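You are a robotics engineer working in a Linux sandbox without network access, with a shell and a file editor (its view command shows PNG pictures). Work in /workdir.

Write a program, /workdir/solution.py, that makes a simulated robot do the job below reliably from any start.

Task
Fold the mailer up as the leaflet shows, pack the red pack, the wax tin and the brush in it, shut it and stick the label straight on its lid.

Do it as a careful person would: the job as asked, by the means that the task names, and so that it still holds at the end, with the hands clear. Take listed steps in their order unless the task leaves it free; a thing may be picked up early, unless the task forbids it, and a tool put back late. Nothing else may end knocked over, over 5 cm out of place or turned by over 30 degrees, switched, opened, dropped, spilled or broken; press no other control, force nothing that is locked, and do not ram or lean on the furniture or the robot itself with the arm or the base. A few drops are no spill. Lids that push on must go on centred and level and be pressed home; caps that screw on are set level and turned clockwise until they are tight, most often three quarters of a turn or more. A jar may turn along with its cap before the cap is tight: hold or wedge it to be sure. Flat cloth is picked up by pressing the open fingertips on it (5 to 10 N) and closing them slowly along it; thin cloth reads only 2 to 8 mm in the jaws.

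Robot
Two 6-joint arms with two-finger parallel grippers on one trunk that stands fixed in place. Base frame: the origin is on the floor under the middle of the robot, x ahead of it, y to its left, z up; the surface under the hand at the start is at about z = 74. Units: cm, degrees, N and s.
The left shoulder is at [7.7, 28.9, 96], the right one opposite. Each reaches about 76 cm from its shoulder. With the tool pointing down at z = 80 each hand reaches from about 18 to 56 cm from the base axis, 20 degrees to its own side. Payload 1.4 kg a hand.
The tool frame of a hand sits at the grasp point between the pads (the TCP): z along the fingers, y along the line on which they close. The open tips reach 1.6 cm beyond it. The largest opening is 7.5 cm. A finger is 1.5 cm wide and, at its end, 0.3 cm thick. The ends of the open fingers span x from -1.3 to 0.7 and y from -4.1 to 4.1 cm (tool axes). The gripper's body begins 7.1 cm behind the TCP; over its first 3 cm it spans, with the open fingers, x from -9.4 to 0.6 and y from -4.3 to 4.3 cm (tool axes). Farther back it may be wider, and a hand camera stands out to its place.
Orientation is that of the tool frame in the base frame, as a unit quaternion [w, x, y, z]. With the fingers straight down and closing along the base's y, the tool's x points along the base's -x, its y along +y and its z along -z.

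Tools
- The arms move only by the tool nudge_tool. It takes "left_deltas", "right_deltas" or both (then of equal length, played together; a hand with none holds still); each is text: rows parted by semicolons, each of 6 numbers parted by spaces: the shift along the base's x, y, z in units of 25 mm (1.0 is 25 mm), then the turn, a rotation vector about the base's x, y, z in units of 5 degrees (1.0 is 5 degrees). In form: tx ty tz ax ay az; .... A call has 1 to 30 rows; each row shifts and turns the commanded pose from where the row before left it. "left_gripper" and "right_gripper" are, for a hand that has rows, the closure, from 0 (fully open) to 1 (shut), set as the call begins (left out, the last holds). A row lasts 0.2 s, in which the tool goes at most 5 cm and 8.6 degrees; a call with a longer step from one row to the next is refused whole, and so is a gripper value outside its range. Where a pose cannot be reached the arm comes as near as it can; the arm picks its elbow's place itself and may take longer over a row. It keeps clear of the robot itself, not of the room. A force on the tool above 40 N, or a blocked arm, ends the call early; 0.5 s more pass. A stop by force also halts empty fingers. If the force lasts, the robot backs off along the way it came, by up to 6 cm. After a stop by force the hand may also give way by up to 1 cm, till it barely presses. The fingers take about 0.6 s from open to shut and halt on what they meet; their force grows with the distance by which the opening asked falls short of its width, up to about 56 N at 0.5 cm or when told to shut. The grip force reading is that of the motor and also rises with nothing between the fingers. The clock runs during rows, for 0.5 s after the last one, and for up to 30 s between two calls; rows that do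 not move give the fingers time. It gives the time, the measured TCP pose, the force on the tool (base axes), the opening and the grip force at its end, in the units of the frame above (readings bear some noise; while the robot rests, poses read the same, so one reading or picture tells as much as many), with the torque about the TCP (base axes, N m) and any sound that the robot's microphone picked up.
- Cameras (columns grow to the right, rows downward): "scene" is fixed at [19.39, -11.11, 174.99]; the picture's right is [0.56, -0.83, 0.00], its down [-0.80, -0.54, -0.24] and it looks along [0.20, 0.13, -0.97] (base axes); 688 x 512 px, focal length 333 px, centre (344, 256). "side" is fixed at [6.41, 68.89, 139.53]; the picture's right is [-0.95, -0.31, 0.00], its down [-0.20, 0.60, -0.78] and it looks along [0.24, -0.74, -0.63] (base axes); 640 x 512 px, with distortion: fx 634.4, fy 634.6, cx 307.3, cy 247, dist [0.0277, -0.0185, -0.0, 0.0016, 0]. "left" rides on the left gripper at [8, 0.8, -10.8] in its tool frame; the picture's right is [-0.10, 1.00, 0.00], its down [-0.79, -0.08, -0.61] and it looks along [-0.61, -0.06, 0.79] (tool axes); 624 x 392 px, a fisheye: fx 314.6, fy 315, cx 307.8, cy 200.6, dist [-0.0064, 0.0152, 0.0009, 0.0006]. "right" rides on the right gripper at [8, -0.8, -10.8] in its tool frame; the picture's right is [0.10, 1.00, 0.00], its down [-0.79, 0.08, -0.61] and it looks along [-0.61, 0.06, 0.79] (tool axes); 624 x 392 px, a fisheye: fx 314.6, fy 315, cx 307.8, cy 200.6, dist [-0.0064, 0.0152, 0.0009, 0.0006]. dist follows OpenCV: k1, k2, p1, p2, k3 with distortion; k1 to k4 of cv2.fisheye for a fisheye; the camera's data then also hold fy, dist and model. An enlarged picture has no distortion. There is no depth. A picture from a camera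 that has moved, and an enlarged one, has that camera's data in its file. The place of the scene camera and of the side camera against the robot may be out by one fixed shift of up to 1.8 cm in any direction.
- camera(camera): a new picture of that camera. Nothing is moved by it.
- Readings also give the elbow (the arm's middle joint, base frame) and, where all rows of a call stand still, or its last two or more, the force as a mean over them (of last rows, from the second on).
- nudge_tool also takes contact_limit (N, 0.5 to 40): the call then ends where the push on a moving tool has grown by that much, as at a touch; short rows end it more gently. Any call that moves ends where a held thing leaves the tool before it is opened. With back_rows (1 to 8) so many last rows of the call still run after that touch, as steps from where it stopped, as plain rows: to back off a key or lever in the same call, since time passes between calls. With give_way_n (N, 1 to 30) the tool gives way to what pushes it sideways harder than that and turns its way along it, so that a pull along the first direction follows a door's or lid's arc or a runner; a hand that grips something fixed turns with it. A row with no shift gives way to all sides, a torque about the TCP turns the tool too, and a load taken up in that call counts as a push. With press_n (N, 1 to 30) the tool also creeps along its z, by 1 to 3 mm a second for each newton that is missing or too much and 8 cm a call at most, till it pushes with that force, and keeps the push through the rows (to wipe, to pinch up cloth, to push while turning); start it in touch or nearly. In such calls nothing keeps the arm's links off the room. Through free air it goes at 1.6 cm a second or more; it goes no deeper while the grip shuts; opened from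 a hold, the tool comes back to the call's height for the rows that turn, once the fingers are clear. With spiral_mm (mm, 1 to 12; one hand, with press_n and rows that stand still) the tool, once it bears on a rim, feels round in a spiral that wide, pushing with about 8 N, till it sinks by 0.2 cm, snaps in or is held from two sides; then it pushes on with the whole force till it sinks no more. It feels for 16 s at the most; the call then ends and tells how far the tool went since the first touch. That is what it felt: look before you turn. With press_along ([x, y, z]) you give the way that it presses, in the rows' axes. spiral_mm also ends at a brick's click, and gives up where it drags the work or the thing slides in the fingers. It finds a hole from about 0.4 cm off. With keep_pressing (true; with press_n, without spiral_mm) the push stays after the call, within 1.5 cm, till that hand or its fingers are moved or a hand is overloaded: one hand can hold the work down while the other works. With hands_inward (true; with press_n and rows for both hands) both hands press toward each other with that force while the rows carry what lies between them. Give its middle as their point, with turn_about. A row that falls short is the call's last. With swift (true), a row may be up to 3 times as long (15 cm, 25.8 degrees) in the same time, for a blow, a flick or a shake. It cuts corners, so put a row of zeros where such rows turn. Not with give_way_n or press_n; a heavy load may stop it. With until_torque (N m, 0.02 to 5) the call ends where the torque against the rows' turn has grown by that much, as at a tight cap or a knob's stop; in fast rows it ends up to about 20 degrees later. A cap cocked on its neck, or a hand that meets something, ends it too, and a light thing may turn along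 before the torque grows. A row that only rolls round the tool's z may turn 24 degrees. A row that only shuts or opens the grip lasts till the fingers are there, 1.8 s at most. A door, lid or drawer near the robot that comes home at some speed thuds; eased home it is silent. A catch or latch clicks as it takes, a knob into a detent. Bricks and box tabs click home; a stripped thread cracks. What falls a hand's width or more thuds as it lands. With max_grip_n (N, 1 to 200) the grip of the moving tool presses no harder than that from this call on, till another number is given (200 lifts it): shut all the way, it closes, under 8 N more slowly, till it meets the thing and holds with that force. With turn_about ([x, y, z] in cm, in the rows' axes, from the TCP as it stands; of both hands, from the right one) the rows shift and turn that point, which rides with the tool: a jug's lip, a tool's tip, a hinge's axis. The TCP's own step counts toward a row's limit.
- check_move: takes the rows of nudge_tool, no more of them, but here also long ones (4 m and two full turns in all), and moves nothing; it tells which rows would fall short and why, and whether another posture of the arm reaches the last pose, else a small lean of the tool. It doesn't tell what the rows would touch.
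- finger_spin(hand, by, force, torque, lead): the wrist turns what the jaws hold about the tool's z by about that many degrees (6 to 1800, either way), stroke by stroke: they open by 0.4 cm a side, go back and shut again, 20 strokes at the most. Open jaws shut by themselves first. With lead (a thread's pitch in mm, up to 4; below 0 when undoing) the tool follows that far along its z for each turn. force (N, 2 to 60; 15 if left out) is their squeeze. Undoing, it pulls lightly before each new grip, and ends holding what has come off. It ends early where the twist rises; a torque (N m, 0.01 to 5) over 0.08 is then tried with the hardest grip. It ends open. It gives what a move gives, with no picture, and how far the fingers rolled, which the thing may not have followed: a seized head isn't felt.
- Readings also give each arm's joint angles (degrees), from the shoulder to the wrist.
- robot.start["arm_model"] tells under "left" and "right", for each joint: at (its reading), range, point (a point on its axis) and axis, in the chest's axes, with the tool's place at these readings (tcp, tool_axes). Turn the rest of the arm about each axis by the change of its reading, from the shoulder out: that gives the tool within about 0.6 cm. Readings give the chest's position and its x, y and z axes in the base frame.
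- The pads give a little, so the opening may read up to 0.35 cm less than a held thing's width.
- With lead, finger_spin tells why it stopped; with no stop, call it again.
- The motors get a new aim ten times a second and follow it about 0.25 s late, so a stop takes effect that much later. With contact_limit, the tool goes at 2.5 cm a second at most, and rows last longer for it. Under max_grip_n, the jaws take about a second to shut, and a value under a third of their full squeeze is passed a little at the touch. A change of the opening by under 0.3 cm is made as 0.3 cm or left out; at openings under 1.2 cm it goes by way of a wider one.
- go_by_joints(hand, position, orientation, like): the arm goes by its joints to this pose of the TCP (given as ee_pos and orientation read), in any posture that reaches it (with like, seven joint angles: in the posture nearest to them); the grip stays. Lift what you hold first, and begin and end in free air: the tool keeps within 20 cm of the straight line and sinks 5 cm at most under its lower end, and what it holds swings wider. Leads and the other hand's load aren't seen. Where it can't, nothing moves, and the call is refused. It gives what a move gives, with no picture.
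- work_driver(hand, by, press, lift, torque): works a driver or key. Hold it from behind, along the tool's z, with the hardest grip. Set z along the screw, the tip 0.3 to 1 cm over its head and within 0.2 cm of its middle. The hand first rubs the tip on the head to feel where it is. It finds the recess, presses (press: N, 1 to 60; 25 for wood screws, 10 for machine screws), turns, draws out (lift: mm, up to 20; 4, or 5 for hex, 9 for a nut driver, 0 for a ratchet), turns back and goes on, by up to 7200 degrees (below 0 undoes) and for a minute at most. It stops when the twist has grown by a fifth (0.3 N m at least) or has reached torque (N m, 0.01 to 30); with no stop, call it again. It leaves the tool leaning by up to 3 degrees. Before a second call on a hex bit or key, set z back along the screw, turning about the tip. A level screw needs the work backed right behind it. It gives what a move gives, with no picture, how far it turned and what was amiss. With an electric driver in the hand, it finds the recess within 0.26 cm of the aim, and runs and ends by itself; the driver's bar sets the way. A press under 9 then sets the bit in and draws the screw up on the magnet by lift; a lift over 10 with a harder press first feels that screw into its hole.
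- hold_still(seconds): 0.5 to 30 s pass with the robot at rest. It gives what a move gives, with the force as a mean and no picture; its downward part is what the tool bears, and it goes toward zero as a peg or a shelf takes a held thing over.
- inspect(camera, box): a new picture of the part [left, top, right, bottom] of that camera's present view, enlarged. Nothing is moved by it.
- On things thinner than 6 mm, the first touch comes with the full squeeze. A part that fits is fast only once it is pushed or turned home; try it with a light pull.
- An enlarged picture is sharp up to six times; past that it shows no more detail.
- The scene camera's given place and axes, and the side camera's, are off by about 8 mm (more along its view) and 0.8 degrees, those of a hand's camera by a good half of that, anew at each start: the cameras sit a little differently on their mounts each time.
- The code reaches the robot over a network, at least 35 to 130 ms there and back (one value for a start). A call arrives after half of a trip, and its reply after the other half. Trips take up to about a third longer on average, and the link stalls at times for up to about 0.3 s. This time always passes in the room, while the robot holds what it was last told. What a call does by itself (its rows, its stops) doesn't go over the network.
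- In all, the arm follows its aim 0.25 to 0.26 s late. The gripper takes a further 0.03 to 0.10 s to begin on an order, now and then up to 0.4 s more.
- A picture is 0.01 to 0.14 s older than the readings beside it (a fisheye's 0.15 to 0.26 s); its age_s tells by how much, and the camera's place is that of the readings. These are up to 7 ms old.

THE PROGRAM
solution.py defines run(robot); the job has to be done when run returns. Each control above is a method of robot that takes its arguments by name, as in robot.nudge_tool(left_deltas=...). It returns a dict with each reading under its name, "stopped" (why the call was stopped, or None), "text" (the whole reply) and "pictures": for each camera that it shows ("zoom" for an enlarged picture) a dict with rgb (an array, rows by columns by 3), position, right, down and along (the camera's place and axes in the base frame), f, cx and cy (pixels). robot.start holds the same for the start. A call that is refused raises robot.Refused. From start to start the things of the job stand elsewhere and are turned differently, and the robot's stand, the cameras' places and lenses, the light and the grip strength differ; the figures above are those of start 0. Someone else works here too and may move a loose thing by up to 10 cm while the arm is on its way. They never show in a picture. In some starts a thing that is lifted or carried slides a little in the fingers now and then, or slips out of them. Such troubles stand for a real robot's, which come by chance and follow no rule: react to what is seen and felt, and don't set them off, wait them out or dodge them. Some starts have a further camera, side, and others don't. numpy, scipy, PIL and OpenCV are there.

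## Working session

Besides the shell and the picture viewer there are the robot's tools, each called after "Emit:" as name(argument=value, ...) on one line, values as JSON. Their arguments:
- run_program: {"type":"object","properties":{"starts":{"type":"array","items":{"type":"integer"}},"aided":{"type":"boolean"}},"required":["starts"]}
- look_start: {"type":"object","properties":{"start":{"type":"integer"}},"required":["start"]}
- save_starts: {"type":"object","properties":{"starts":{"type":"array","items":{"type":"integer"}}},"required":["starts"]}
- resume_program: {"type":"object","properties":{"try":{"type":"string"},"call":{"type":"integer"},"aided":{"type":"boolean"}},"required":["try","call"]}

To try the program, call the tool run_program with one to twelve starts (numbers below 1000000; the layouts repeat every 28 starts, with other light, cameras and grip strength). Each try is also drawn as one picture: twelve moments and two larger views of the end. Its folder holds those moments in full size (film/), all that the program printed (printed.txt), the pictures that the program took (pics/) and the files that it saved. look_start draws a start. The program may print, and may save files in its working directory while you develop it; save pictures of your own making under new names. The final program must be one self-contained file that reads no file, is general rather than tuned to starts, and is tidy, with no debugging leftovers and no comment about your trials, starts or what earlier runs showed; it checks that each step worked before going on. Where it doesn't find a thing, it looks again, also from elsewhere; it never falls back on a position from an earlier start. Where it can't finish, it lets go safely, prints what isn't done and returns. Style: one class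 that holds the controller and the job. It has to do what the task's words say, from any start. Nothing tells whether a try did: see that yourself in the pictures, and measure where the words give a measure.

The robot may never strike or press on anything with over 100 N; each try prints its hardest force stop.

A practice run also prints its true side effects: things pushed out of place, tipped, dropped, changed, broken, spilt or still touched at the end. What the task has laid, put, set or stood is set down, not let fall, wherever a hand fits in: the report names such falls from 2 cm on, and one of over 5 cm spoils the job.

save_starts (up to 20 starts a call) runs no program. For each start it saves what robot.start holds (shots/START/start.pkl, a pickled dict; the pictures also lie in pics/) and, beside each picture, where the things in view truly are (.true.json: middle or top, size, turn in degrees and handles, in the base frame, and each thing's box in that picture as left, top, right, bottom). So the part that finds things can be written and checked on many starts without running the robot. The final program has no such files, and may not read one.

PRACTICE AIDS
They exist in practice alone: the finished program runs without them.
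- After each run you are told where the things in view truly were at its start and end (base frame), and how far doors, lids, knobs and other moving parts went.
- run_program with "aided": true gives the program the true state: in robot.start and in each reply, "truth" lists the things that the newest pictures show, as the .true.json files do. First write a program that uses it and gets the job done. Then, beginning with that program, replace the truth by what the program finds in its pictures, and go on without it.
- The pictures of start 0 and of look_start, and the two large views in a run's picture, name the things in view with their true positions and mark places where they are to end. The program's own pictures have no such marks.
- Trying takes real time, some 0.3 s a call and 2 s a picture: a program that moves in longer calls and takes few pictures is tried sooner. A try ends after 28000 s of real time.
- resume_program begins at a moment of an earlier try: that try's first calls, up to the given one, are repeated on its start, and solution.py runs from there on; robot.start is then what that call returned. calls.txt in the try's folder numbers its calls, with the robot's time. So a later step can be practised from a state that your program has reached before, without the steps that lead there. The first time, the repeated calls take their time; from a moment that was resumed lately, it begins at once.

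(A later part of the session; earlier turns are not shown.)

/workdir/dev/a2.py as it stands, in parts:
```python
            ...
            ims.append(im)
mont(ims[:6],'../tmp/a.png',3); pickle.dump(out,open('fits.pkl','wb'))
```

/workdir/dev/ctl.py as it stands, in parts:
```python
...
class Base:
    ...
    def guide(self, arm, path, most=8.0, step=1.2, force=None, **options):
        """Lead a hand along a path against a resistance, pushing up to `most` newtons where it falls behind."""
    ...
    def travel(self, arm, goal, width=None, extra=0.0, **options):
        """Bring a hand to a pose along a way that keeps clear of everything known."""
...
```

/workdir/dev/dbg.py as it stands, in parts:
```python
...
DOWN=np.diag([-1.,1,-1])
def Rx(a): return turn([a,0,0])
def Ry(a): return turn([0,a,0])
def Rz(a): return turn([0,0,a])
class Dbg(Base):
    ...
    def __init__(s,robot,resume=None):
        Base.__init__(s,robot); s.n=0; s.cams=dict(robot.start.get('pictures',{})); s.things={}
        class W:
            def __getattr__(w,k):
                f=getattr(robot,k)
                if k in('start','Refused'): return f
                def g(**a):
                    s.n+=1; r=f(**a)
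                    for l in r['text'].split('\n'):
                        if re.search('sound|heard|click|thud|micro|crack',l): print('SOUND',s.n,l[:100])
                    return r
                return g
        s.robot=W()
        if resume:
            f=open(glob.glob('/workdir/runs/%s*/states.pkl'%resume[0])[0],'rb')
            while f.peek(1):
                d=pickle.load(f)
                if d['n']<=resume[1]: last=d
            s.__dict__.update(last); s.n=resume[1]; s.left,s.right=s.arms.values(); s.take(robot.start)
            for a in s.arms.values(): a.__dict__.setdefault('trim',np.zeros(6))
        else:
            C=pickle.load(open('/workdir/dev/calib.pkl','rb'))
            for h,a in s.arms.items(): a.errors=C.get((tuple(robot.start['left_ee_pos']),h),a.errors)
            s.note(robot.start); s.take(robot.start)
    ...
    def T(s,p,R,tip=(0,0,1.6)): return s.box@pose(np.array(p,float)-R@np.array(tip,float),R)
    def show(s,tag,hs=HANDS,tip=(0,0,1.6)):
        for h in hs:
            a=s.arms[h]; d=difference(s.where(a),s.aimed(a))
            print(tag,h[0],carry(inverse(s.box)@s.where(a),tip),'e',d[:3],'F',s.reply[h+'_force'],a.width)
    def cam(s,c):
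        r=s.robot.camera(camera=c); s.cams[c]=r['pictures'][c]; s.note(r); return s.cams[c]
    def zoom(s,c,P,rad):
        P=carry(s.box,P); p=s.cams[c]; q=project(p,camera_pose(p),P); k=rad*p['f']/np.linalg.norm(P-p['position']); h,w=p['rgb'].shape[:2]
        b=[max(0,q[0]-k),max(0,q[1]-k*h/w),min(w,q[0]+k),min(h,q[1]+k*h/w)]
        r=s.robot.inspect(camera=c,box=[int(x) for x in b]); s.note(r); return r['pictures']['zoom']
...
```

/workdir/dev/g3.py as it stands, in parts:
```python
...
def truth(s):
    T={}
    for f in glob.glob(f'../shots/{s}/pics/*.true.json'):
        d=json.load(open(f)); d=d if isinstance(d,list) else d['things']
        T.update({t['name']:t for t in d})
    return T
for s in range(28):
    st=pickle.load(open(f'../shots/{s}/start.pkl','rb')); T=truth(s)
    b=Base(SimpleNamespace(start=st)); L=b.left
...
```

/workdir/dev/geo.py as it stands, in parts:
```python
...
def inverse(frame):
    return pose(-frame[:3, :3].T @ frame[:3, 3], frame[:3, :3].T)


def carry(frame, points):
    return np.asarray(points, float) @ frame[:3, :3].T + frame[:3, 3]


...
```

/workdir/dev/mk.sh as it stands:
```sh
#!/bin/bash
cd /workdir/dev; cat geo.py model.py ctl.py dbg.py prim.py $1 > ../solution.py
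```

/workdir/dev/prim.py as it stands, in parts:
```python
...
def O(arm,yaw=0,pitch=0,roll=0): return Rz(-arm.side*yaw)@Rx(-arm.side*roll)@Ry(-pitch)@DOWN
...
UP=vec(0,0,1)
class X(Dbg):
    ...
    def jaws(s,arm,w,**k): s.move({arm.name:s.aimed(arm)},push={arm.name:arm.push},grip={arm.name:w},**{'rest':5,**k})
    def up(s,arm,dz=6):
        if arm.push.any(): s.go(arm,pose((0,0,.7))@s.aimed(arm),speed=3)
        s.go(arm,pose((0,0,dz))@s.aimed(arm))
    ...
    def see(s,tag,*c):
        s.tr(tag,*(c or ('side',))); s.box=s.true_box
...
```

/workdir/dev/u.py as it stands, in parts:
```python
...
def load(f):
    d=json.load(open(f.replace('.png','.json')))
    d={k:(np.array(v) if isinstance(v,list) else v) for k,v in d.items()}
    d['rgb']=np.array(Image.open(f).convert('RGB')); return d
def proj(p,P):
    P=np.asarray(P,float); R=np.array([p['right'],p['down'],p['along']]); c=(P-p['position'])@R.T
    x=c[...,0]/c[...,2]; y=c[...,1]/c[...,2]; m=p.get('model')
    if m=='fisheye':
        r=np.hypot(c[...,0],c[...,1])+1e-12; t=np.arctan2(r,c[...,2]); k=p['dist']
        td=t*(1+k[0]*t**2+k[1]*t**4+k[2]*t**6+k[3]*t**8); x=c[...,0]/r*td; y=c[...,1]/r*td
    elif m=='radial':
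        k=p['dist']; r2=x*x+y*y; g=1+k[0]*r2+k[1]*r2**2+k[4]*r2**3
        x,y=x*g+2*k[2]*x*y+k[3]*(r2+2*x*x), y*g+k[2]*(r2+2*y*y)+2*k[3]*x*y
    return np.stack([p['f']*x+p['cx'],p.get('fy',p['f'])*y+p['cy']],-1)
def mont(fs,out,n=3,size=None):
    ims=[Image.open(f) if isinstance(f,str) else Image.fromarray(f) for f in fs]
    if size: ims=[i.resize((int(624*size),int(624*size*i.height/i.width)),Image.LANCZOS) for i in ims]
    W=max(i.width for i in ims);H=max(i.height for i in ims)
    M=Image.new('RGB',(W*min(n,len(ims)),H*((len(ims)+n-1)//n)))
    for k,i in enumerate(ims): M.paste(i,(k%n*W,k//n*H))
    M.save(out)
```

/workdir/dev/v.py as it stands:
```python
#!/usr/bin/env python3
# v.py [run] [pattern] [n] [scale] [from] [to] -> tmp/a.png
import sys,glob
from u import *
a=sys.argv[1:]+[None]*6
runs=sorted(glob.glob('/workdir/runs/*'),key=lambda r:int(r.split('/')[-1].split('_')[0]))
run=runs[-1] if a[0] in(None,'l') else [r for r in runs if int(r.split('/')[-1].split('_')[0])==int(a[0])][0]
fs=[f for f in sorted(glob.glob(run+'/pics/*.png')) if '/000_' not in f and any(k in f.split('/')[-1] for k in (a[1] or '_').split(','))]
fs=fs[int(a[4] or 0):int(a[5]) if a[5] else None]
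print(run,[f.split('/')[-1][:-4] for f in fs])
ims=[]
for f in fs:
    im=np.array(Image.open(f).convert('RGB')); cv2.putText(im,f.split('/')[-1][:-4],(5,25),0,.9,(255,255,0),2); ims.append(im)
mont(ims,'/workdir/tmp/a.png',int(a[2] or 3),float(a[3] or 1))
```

View /workdir/tmp/a.png

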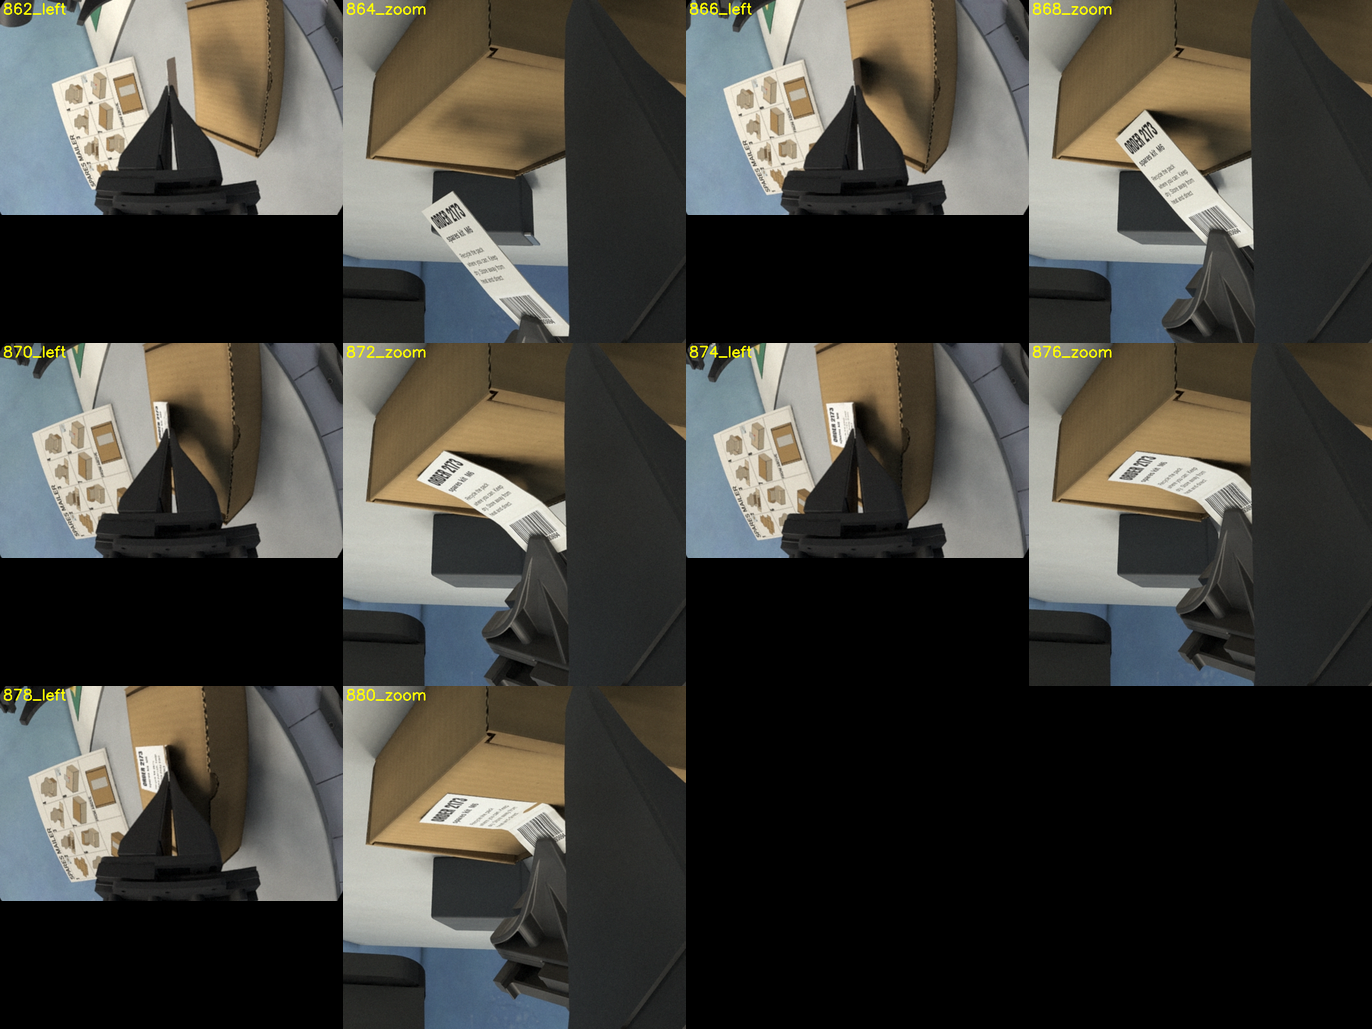

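```bash
cd /workdir/dev; cat > e1.py <<'E'
def H(h,dip,psi,k): return Rz(h)@Ry(dip)@Rz(psi)@Rx(90*k)@Ry(-90)@DOWN
def go(robot):
    b=s=X(robot,('089',782)); L,R=b.left,b.right; b.see('','side','scene')
    P=lambda u,z:b.P((u,0,6.6+z),H(0,40,-15,-1))
    def look(tag):
        b.cam('right'); b.zoom('right',(0,0,8),8); t=b.things['label']; print(tag,b.n,L.width,b.reply['left_force'],carry(inverse(b.true_box),t['centre']),t['yaw']+90,t['tilt'],t['foot_top_z'])
    b.go(L,P(-2.2,0),push=-UP*3,speed=3); look('pressed')
    b.go(L,P(-2.2,.8),speed=3); b.jaws(L,1.4,max_grip_n=200); look('open')
    b.go(L,P(-3.6,1.2),speed=2); look('b1')
    b.go(L,P(-5,1.6),speed=2); look('b2')
    b.go(L,P(-6.5,3),speed=2); look('b3')
    Q=lambda u,v,z:b.P((u,v,6.6+z),O(L,30,20),(.3,0,1.55))
    b.travel(L,Q(2,0,3),0)
    for v in (0,1.5,-1.5):
        b.go(L,Q(2,v,1)); b.go(L,Q(2,v,0),push=-UP*4,speed=3); b.guide(L,[Q(4,v,0)]) if 0 else None
        b.go(L,[Q(4.8,v,0),Q(-4.5,v,0)],push=-UP*4,speed=4); b.show('w',['left']); b.up(L,2); look('wiped')
    b.see('','side','scene')
E
./mk.sh e1.py
```

```text
(no output)
```

Emit:
resume_program(try="089_start11", call=782, aided=true)

```text
start 11: the program ran to its end; ended at 1168 s after 42 calls; force stops 0; side effects: so label is still touched; so tin was dropped, not set down; wax tin was let fall 8 cm into its place; picture: runs/090_start11/film.png
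truly, at the start (base frame, cm): mailer middle [40.7, 4.3, 74.1], turned -89.0 degrees; red pack middle [36.5, -25.7, 74.8], turned -16.0 degrees; mailer inside top [41.1, 4.3, 74.3], turned -89.0 degrees; wax tin middle [55.3, -17.1, 74.8], turned 142.0 degrees; brush middle [45.2, -26.0, 74.9], turned 73.0 degrees; label middle [39.4, 39.2, 81.5], turned -87.0 degrees; mailer right inner wall middle [40.9, -15.6, 74.1], turned to 0.0 degrees (shut 90.0, open 0.0); mailer left front ear middle [31.9, 16.2, 74.1], turned to -0.0 degrees (shut 90.0, open 0.0); mailer front wall middle [31.9, 4.2, 74.1], turned to 0.0 degrees (shut 90.0, open 0.0); mailer right wall top middle [40.8, -12.2, 74.1], turned to 0.0 degrees (shut 90.0, open 0.0); mailer right outer wall middle [40.8, -8.7, 74.1], turned to -0.0 degrees (shut 90.0, open 0.0); mailer right front ear middle [32.1, -7.8, 74.1], turned to -0.0 degrees (shut 90.0, open 0.0); mailer left outer wall middle [40.5, 17.3, 74.1], turned to -0.0 degrees (shut 90.0, open 0.0); mailer left wall top middle [40.5, 20.8, 74.1], turned to 0.0 degrees (shut 90.0, open 0.0); mailer left inner wall middle [40.5, 24.2, 74.1], turned to 0.0 degrees (shut 90.0, open 0.0); mailer right back ear middle [49.5, -7.6, 74.1], turned to 0.0 degrees (shut 90.0, open 0.0)
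truly, at the end (base frame, cm): label middle [30.7, -2.5, 83.1], turned 117.0 degrees; mailer lid middle [30.0, -4.2, 80.2], turned to 91.1 degrees (shut 90.0, open 0.0); mailer left wall top middle [31.9, 5.2, 80.5], turned to 81.1 degrees (shut 90.0, open 0.0); mailer left lid wing middle [31.8, 4.1, 77.9], turned to 96.8 degrees (shut 90.0, open 0.0); mailer left inner wall middle [31.8, 4.8, 77.5], turned to 98.1 degrees (shut 90.0, open 0.0); mailer back wall middle [35.4, -5.3, 77.3], turned to 91.1 degrees (shut 90.0, open 0.0); mailer left outer wall middle [32.0, 5.5, 77.3], turned to 89.6 degrees (shut 90.0, open 0.0); mailer front wall middle [24.4, -3.0, 77.3], turned to 89.2 degrees (shut 90.0, open 0.0); mailer right wall top middle [28.1, -13.5, 80.5], turned to 81.7 degrees (shut 90.0, open 0.0); mailer right outer wall middle [28.0, -13.8, 77.3], turned to 89.6 degrees (shut 90.0, open 0.0); mailer right inner wall middle [28.1, -13.1, 77.4], turned to 97.5 degrees (shut 90.0, open 0.0); mailer right lid wing middle [28.4, -12.2, 78.0], turned to 103.0 degrees (shut 90.0, open 0.0); label feeder middle [43.4, 39.3, 77.7], turned -87.0 degrees
truly, parts that move: mailer right inner wall turns from 90 (shut) to 0 (open) degrees: 0 at the start, 0 to 97.6 on the way, 97.5 at the end; mailer left front ear turns from 90 (shut) to 0 (open) degrees: -0 at the start, -0 to 89.9 on the way, 89.8 at the end; mailer front wall turns from 90 (shut) to 0 (open) degrees: 0 at the start, 0 to 89.4 on the way, 89.2 at the end; mailer right wall top turns from 90 (shut) to 0 (open) degrees: 0 at the start, 0 to 81.7 on the way, 81.7 at the end; mailer right outer wall turns from 90 (shut) to 0 (open) degrees: -0 at the start, -0 to 89.6 on the way, 89.6 at the end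; mailer right front ear turns from 90 (shut) to 0 (open) degrees: -0 at the start, -0 to -0 on the way, -0 at the end; mailer left outer wall turns from 90 (shut) to 0 (open) degrees: -0 at the start, -0 to 89.6 on the way, 89.6 at the end; mailer left wall top turns from 90 (shut) to 0 (open) degrees: 0 at the start, 0 to 81.2 on the way, 81.1 at the end
 784 (36.4 -2.2 0.1 y-33 t0) BW=91 FW=89 LFE=90 LIW=98 LLW=97 LOW=90 LWT=81 L=91 RIW=98 RLW=103 ROW=90 RWT=82 TF=88
TIGHT 784
pressed 787 0.04 [-0.5, 1.3, 7.9] [ 0.66 -0.29  7.2 ] -31.0 2 [80.3, 82.2]
TIGHT 787
open 791 1.44 [1.6, 0.5, -1.9] [ 0.22 -0.34  7.1 ] -31.0 7 [80.6, 81.7]
TIGHT 791
b1 794 1.44 [2.6, -1.5, -3.2] [-0.92 -0.24  7.2 ] -31.0 9 [80.5, 81.9]
TIGHT 794
b2 797 1.44 [3.6, -0.5, -3.3] [-2.28 -0.17  7.4 ] -30.0 13 [80.4, 82.4]
TIGHT 797
b3 800 1.44 [4.0, -1.3, -3.3] [-3.86 -0.12  8.2 ] -30.0 24 [80.4, 84.0]
w l [-0.97  0.38  7.91] e [ 2.87 -1.29  1.21] F [5.2, -3.3, 5.6] 0.03
wiped 808 0.03 [0.1, 1.2, -3.6] [-0.96  0.26  9.1 ] 207.0 42 [80.2, 85.9]
w l [-1.88  1.77  8.05] e [ 2.09 -0.9   1.36] F [4.7, -2.4, 6.5] 0.03
wiped 815 0.03 [0.6, 0.3, -2.8] [1.74 3.16 9.2 ] 207.0 42 [80.3, 86.0]
w l [-1.28 -1.45  8.06] e [ 2.46 -1.39  1.35] F [4.6, -3.5, 3.8] 0.03
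wiped 822 0.03 [0.2, 0.5, -3.0] [0.36 1.76 9.1 ] 207.0 42 [80.3, 86.0]
 824
```

```bash
cd /workdir/dev; python3 v.py l zoom 4 0.55
```

```text
/workdir/runs/090_start11 ['882_zoom', '887_zoom', '891_zoom', '894_zoom', '897_zoom', '900_zoom', '908_zoom', '915_zoom', '922_zoom']
```

View /workdir/tmp/a.png

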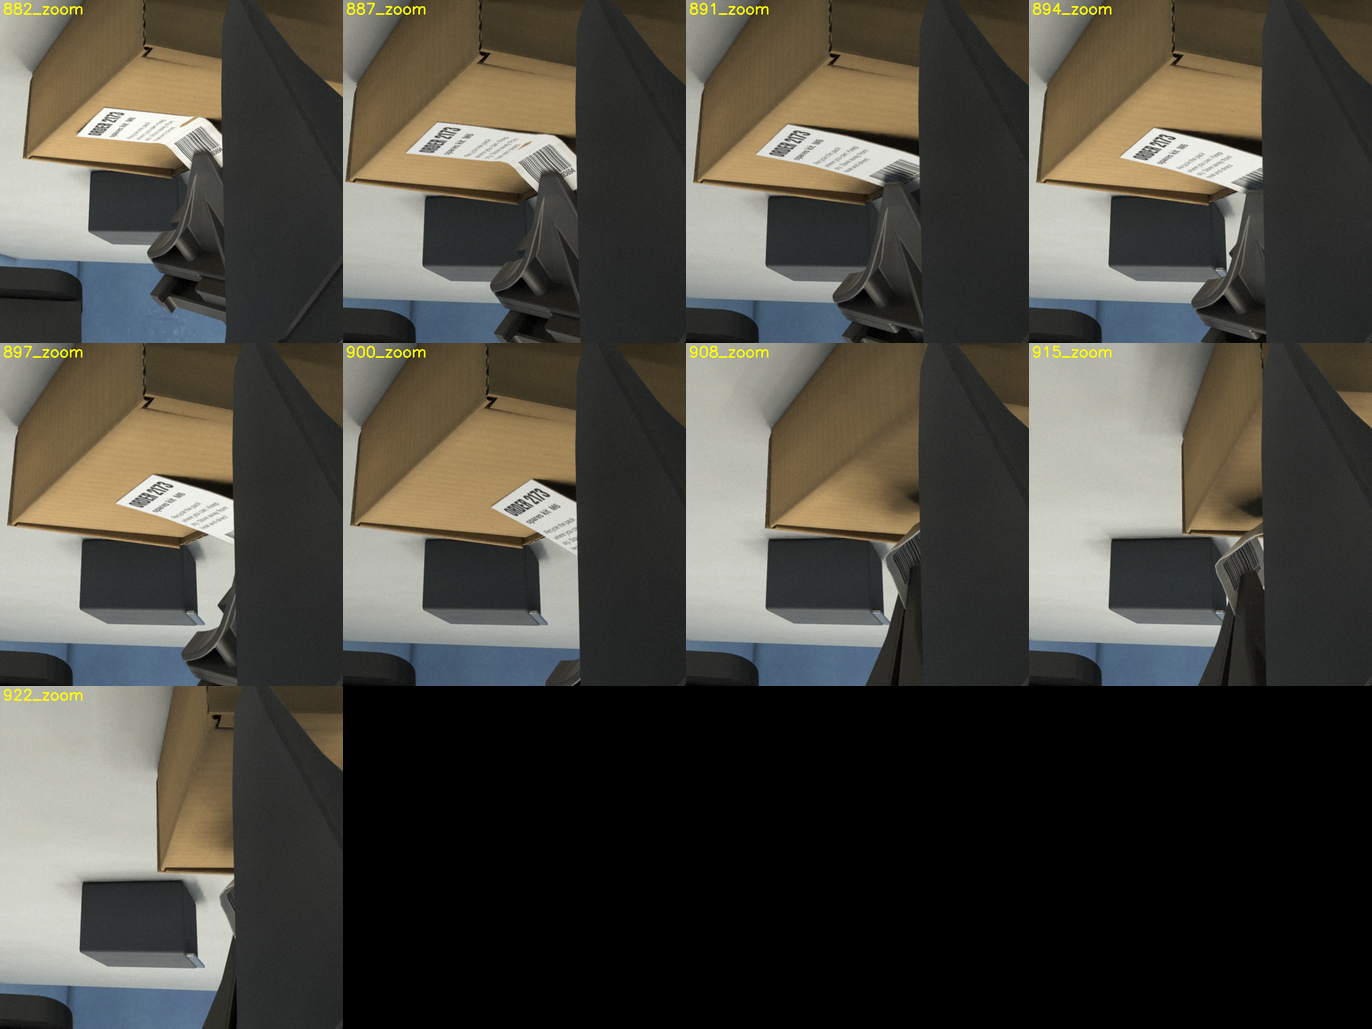

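```bash
cd /workdir/dev; cat > e1.py <<'E'
def H(h,dip,psi,k): return Rz(h)@Ry(dip)@Rz(psi)@Rx(90*k)@Ry(-90)@DOWN
def go(robot):
    b=s=X(robot,('089',782)); L,R=b.left,b.right; b.see('','side','scene','left','right')
    P=lambda u,z:b.P((u,0,6.6+z),H(0,40,-15,-1))
    def look(tag):
        b.zoom('side',(0,0,8),8); b.cam('left'); b.cam('right'); t=b.things['label']; print(tag,b.n,L.width,b.reply['left_force'],carry(inverse(b.true_box),t['centre']),t['yaw']+90,t['tilt'],t['foot_top_z'])
    Q=lambda u,v,z:b.P((u,v,6.45+z),Ry(15)@O(R,80,30),(.3,0,1.55))
    b.travel(R,Q(3.4,-.3,3),0,within=.2); b.go(R,Q(3.4,-.3,0),push=-UP*6,speed=3); b.show('',['right']); look('held')
    b.jaws(L,1.4,max_grip_n=200); look('open')
    b.go(L,P(-3.6,1.2),speed=2); look('b1')
    b.go(L,P(-5,1.6),speed=2); look('b2')
    b.go(L,P(-7.5,3),speed=2); look('b3'); b.show('',['left']); b.up(L,6)
    for u in (3.4,2,.6,-.8,-2.2,-3.3,4.3):
        b.up(R,1); b.go(R,Q(u,-.3,1.2)); b.go(R,Q(u,-.3,0),push=-UP*6,speed=3)
    b.up(R,5); look('dabbed')
    b.see('','side','scene'); print(b.things['label'])
E
./mk.sh e1.py
```

```text
(no output)
```

Emit:
resume_program(try="089_start11", call=782, aided=true)

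```text
start 11: the program ran to its end; ended at 1183 s after 63 calls; force stops 0; side effects: so tin was dropped, not set down; wax tin was let fall 8 cm into its place; picture: runs/091_start11/film.png
truly, at the start (base frame, cm): mailer middle [40.7, 4.3, 74.1], turned -89.0 degrees; red pack middle [36.5, -25.7, 74.8], turned -16.0 degrees; mailer inside top [41.1, 4.3, 74.3], turned -89.0 degrees; wax tin middle [55.3, -17.1, 74.8], turned 142.0 degrees; brush middle [45.2, -26.0, 74.9], turned 73.0 degrees; label middle [39.4, 39.2, 81.5], turned -87.0 degrees; mailer right inner wall middle [40.9, -15.6, 74.1], turned to 0.0 degrees (shut 90.0, open 0.0); mailer left front ear middle [31.9, 16.2, 74.1], turned to -0.0 degrees (shut 90.0, open 0.0); mailer front wall middle [31.9, 4.2, 74.1], turned to 0.0 degrees (shut 90.0, open 0.0); mailer right wall top middle [40.8, -12.2, 74.1], turned to 0.0 degrees (shut 90.0, open 0.0); mailer right outer wall middle [40.8, -8.7, 74.1], turned to -0.0 degrees (shut 90.0, open 0.0); mailer right front ear middle [32.1, -7.8, 74.1], turned to -0.0 degrees (shut 90.0, open 0.0); mailer left outer wall middle [40.5, 17.3, 74.1], turned to -0.0 degrees (shut 90.0, open 0.0); mailer left wall top middle [40.5, 20.8, 74.1], turned to 0.0 degrees (shut 90.0, open 0.0); mailer left inner wall middle [40.5, 24.2, 74.1], turned to 0.0 degrees (shut 90.0, open 0.0); mailer right back ear middle [49.5, -7.6, 74.1], turned to 0.0 degrees (shut 90.0, open 0.0)
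truly, at the end (base frame, cm): mailer middle [36.4, -2.1, 74.1], turned -123.0 degrees; label middle [36.4, -2.5, 80.4], turned -121.0 degrees; mailer lid middle [36.5, -2.1, 80.2], turned to 91.2 degrees (shut 90.0, open 0.0); mailer back wall middle [41.1, -5.1, 77.3], turned to 91.2 degrees (shut 90.0, open 0.0); mailer right wall top middle [31.3, -10.1, 80.5], turned to 81.7 degrees (shut 90.0, open 0.0); mailer right lid wing middle [32.1, -9.0, 78.0], turned to 103.2 degrees (shut 90.0, open 0.0); mailer left wall top middle [41.6, 5.9, 80.5], turned to 81.2 degrees (shut 90.0, open 0.0); mailer front wall middle [31.7, 1.0, 77.3], turned to 89.2 degrees (shut 90.0, open 0.0); mailer tuck flap middle [31.9, 0.8, 77.2], turned to 88.4 degrees (shut 90.0, open 0.0); mailer right back ear middle [33.9, -11.7, 77.1], turned to 89.5 degrees (shut 90.0, open 0.0); mailer left lid wing middle [41.1, 5.0, 77.9], turned to 96.9 degrees (shut 90.0, open 0.0); mailer right inner wall middle [31.5, -9.8, 77.4], turned to 97.6 degrees (shut 90.0, open 0.0); mailer right outer wall middle [31.1, -10.4, 77.3], turned to 89.6 degrees (shut 90.0, open 0.0); mailer left inner wall middle [41.4, 5.6, 77.5], turned to 98.1 degrees (shut 90.0, open 0.0); mailer left outer wall middle [41.8, 6.2, 77.3], turned to 89.6 degrees (shut 90.0, open 0.0); label feeder middle [43.4, 39.3, 77.7], turned -87.0 degrees
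truly, parts that move: mailer right inner wall turns from 90 (shut) to 0 (open) degrees: 0 at the start, 0 to 97.6 on the way, 97.6 at the end; mailer left front ear turns from 90 (shut) to 0 (open) degrees: -0 at the start, -0 to 89.9 on the way, 89.9 at the end; mailer front wall turns from 90 (shut) to 0 (open) degrees: 0 at the start, 0 to 89.3 on the way, 89.2 at the end; mailer right wall top turns from 90 (shut) to 0 (open) degrees: 0 at the start, 0 to 81.7 on the way, 81.7 at the end; mailer right outer wall turns from 90 (shut) to 0 (open) degrees: -0 at the start, -0 to 89.6 on the way, 89.6 at the end; mailer right front ear turns from 90 (shut) to 0 (open) degrees: -0 at the start, -0 to 89.5 on the way, 89.5 at the end; mailer left outer wall turns from 90 (shut) to 0 (open) degrees: -0 at the start, -0 to 89.6 on the way, 89.6 at the end; mailer left wall top turns from 90 (shut) to 0 (open) degrees: 0 at the start, 0 to 81.2 on the way, 81.2 at the end
 786 (36.4 -2.2 0.1 y-33 t0) BW=91 FW=89 LFE=90 LIW=98 LLW=97 LOW=90 LWT=81 L=91 RFE=90 RIW=98 RLW=103 ROW=90 RWT=82 TF=88
 r [ 3.26 -0.7   6.54] e [-0.53 -0.43  0.02] F [-1.5, -2.3, 13.3] 0.0
held 793 0.06 [0.1, 1.2, 3.6] [ 0.63 -0.42  7.3 ] -32.0 2 [80.3, 82.2]
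open 797 1.46 [0.7, -0.1, 1.7] [ 0.44 -0.31  7.  ] -31.0 2 [80.3, 81.7]
TIGHT 797
b1 801 1.46 [4.2, -0.4, -3.5] [ 0.36 -0.36  6.7 ] -31.0 2 [80.3, 81.2]
TIGHT 801
b2 805 1.46 [3.7, -1.1, -2.6] [ 0.3  -0.28  6.4 ] -31.0 2 [80.2, 80.6]
TIGHT 805
b3 809 1.46 [3.3, -0.7, -3.9] [ 0.3  -0.28  6.4 ] -31.0 2 [80.2, 80.6]
 l [-7.19 -0.26  9.34] e [ 0.28 -0.19 -0.25] F [3.3, -0.7, -3.9] 1.46
TIGHT 809
dabbed 843 1.46 [-1.0, -1.0, -3.7] [ 0.22 -0.34  6.4 ] -31.0 2 [80.2, 80.6]
 845 (36.4 -2.1 0.1 y-33 t0) RBE=90
{'name': 'label', 'centre': [36.4, -2.5, 80.4], 'size': [5.0, 8.5, 0.0], 'yaw': -121.0, 'tilt': 2, 'foot_top_z': [80.2, 80.6]}
```

```bash
cd /workdir/dev; python3 v.py l right 3 0.65
```

```text
/workdir/runs/091_start11 ['887_right', '894_right', '898_right', '902_right', '906_right', '910_right', '945_right']
```

View /workdir/tmp/a.png

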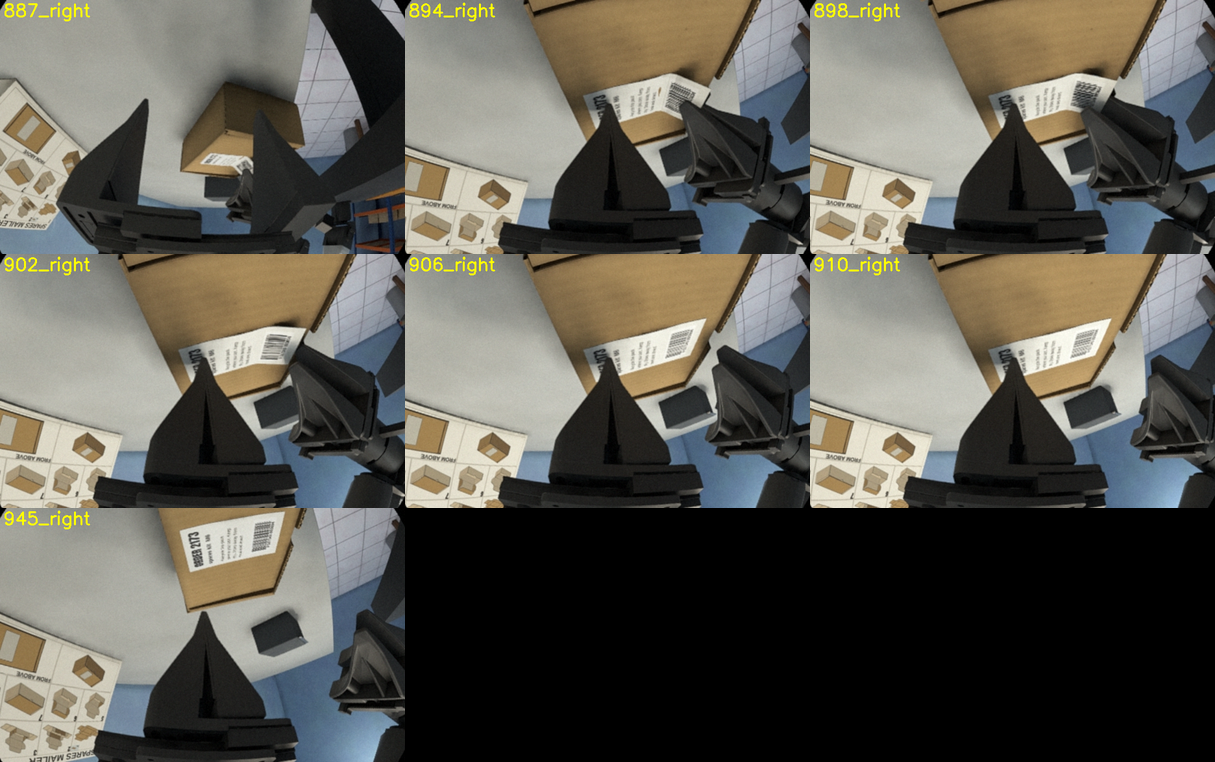

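```bash
cd /workdir/dev; cat ortho.py; cat > g4.py <<'E'
from u import *; from lay import truth; import pickle
ims=[]
for s in range(28):
    st=pickle.load(open(f'../shots/{s}/start.pkl','rb')); p=st['pictures']['scene']; T=truth(s)
    k=2.4; X,Y=np.meshgrid(np.arange(95,5,-1/k),np.arange(62,-48,-1/k),indexing='ij')
    q=proj(p,np.stack([X,Y,X*0+74],-1)).astype(np.float32); im=cv2.remap(p['rgb'],q[...,0],q[...,1],cv2.INTER_LINEAR)
    px=lambda x,y:(int((62-y)*k),int((95-x)*k))
    cv2.polylines(im,[np.array([px(35+u,v) for u,v in[(-12,-14),(-6,-14),(-5,-23),(5,-23),(6,-14),(20,-14),(28,-8),(28,8),(20,14),(6,14),(5,23),(-5,23),(-6,14),(-12,14)]])],True,(255,0,0))
    if 'label' in T: cv2.circle(im,px(*T['label']['centre'][:2]),4,(0,255,0),-1)
    cv2.putText(im,str(s)+(' S' if 'side' in st['pictures'] else ''),(3,18),0,.6,(255,255,0),2); ims.append(im)
    print(s,np.round(p['position']),round(p['f']),p['rgb'].shape[:2],p.get('model'),np.round(st['pictures']['side']['position']) if 'side' in st['pictures'] else '',st['pictures']['left'].get('model'),round(st['pictures']['left']['f']),T.get('mailer leaflet',{}).get('centre'),T.get('mailer leaflet',{}).get('yaw'))
mont(ims,'../tmp/a.png',7)
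print(T['mailer leaflet'],set(sum([list(truth(s)) for s in range(28)],[]))-{n for n in T if 'mailer' in n})
E
python3 g4.py
```

```text
from u import *; from lay import *
import sys
xs=np.arange(90,0,-.36); ys=np.arange(62,-50,-.36)
G=np.stack(np.meshgrid(xs,ys,[74.],indexing='ij'),-1)[:,:,0]
ims=[]
for s in range(28):
    best=np.zeros(G.shape[:2]+(3,),np.uint8)
    for c in('side','scene'):
        p=load('/workdir/shots/%d/pics/000_%s.png'%(s,c)); q=proj(p,G).astype(np.float32)
        im=cv2.remap(p['rgb'],q[...,0],q[...,1],cv2.INTER_LINEAR)
        m=(im.max(2)>95)|(best.max(2)<95) ; best[m]=im[m]
    cv2.putText(best,str(s),(3,22),0,.8,(255,255,0),2)
    for x in(15,40,70): cv2.line(best,(0,int((90-x)/.36)),(400,int((90-x)/.36)),(0,255,255),1)
    ims.append(best)
mont(ims,'/workdir/tmp/a.png',6)
0 [ 19. -11. 175.] 333 (512, 688) None [  6.  69. 140.] fisheye 315 None None
1 [ 15.  57. 139.] 623 (512, 688) None [ 70. -66. 139.] fisheye 315 None None
2 [  6.  -8. 173.] 540 (512, 688) None [ 80. -24. 160.] fisheye 315 None None
3 [ 71.  10. 173.] 615 (512, 688) None [ 25.  64. 155.] fisheye 315 None None
4 [ 31.  32. 182.] 410 (512, 688) None [ 26. 109. 164.] fisheye 315 None None
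5 [  8. -18. 174.] 402 (512, 688) None [ 69. -50. 158.] fisheye 315 None None
6 [ 43.  28. 176.] 449 (512, 688) None [ 11. 127. 187.] fisheye 315 None None
7 [ 22.  -7. 172.] 478 (512, 688) None [ 41.  79. 143.] fisheye 315 None None
8 [ 46. -16. 182.] 475 (512, 688) None [ 23. -87. 191.] fisheye 315 None None
9 [ 24. -19. 174.] 456 (512, 688) None [ 67.  56. 149.] fisheye 315 None None
10 [ 31.  30. 216.] 622 (512, 688) None [ 21.  73. 151.] fisheye 315 None None
11 [ 53.  31. 182.] 570 (512, 688) None [ 17.  72. 154.] fisheye 315 None None
12 [ 41.  14. 179.] 400 (512, 688) None [ 44.  76. 140.] fisheye 315 None None
13 [ 27. -27. 175.] 571 (512, 688) None [ 15. -98. 160.] fisheye 315 None None
14 [  7.  52. 208.] 590 (512, 688) None [ 66.  64. 159.] fisheye 315 None None
15 [ 63.  14. 170.] 583 (512, 688) None [ -4.  86. 160.] fisheye 315 None None
16 [ 59. -25. 177.] 506 (512, 688) None [-40.  97. 194.] fisheye 315 None None
17 [ 30. -20. 177.] 473 (512, 688) None [  6.  90. 173.] fisheye 315 None None
18 [ 23.  70. 131.] 656 (512, 688) None [ 79.  23. 154.] fisheye 315 None None
19 [ 19. -16. 177.] 499 (512, 688) None [ 10. -67. 134.] fisheye 315 None None
20 [ 31.  30. 176.] 400 (512, 688) None [ 16. 122. 208.] fisheye 315 None None
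21 [ 21.  14. 179.] 529 (512, 688) None [  5.  79. 135.] fisheye 315 None None
22 [ 15. -18. 179.] 644 (512, 688) None [ 26.  72. 146.] fisheye 315 None None
23 [ 23. -26. 175.] 526 (512, 688) None [  15. -103.  153.] fisheye 315 None None
24 [ 38.  40. 169.] 459 (512, 688) None [  7. 104. 152.] fisheye 315 None None
25 [  3. -11. 214.] 703 (512, 688) None [ 76. -68. 195.] fisheye 315 None None
26 [ 17.   1. 217.] 613 (512, 688) None [  5.  69. 147.] fisheye 315 None None
27 [ 21.  -2. 176.] 486 (512, 688) None [ 15.  61. 148.] fisheye 315 None NoneTraceback (most recent call last):
  File "/workdir/dev/g4.py", line 13, in <module>
    print(T['mailer leaflet'],set(sum([list(truth(s)) for s in range(28)],[]))-{n for n in T if 'mailer' in n})
          ~^^^^^^^^^^^^^^^^^^
KeyError: 'mailer leaflet'
```

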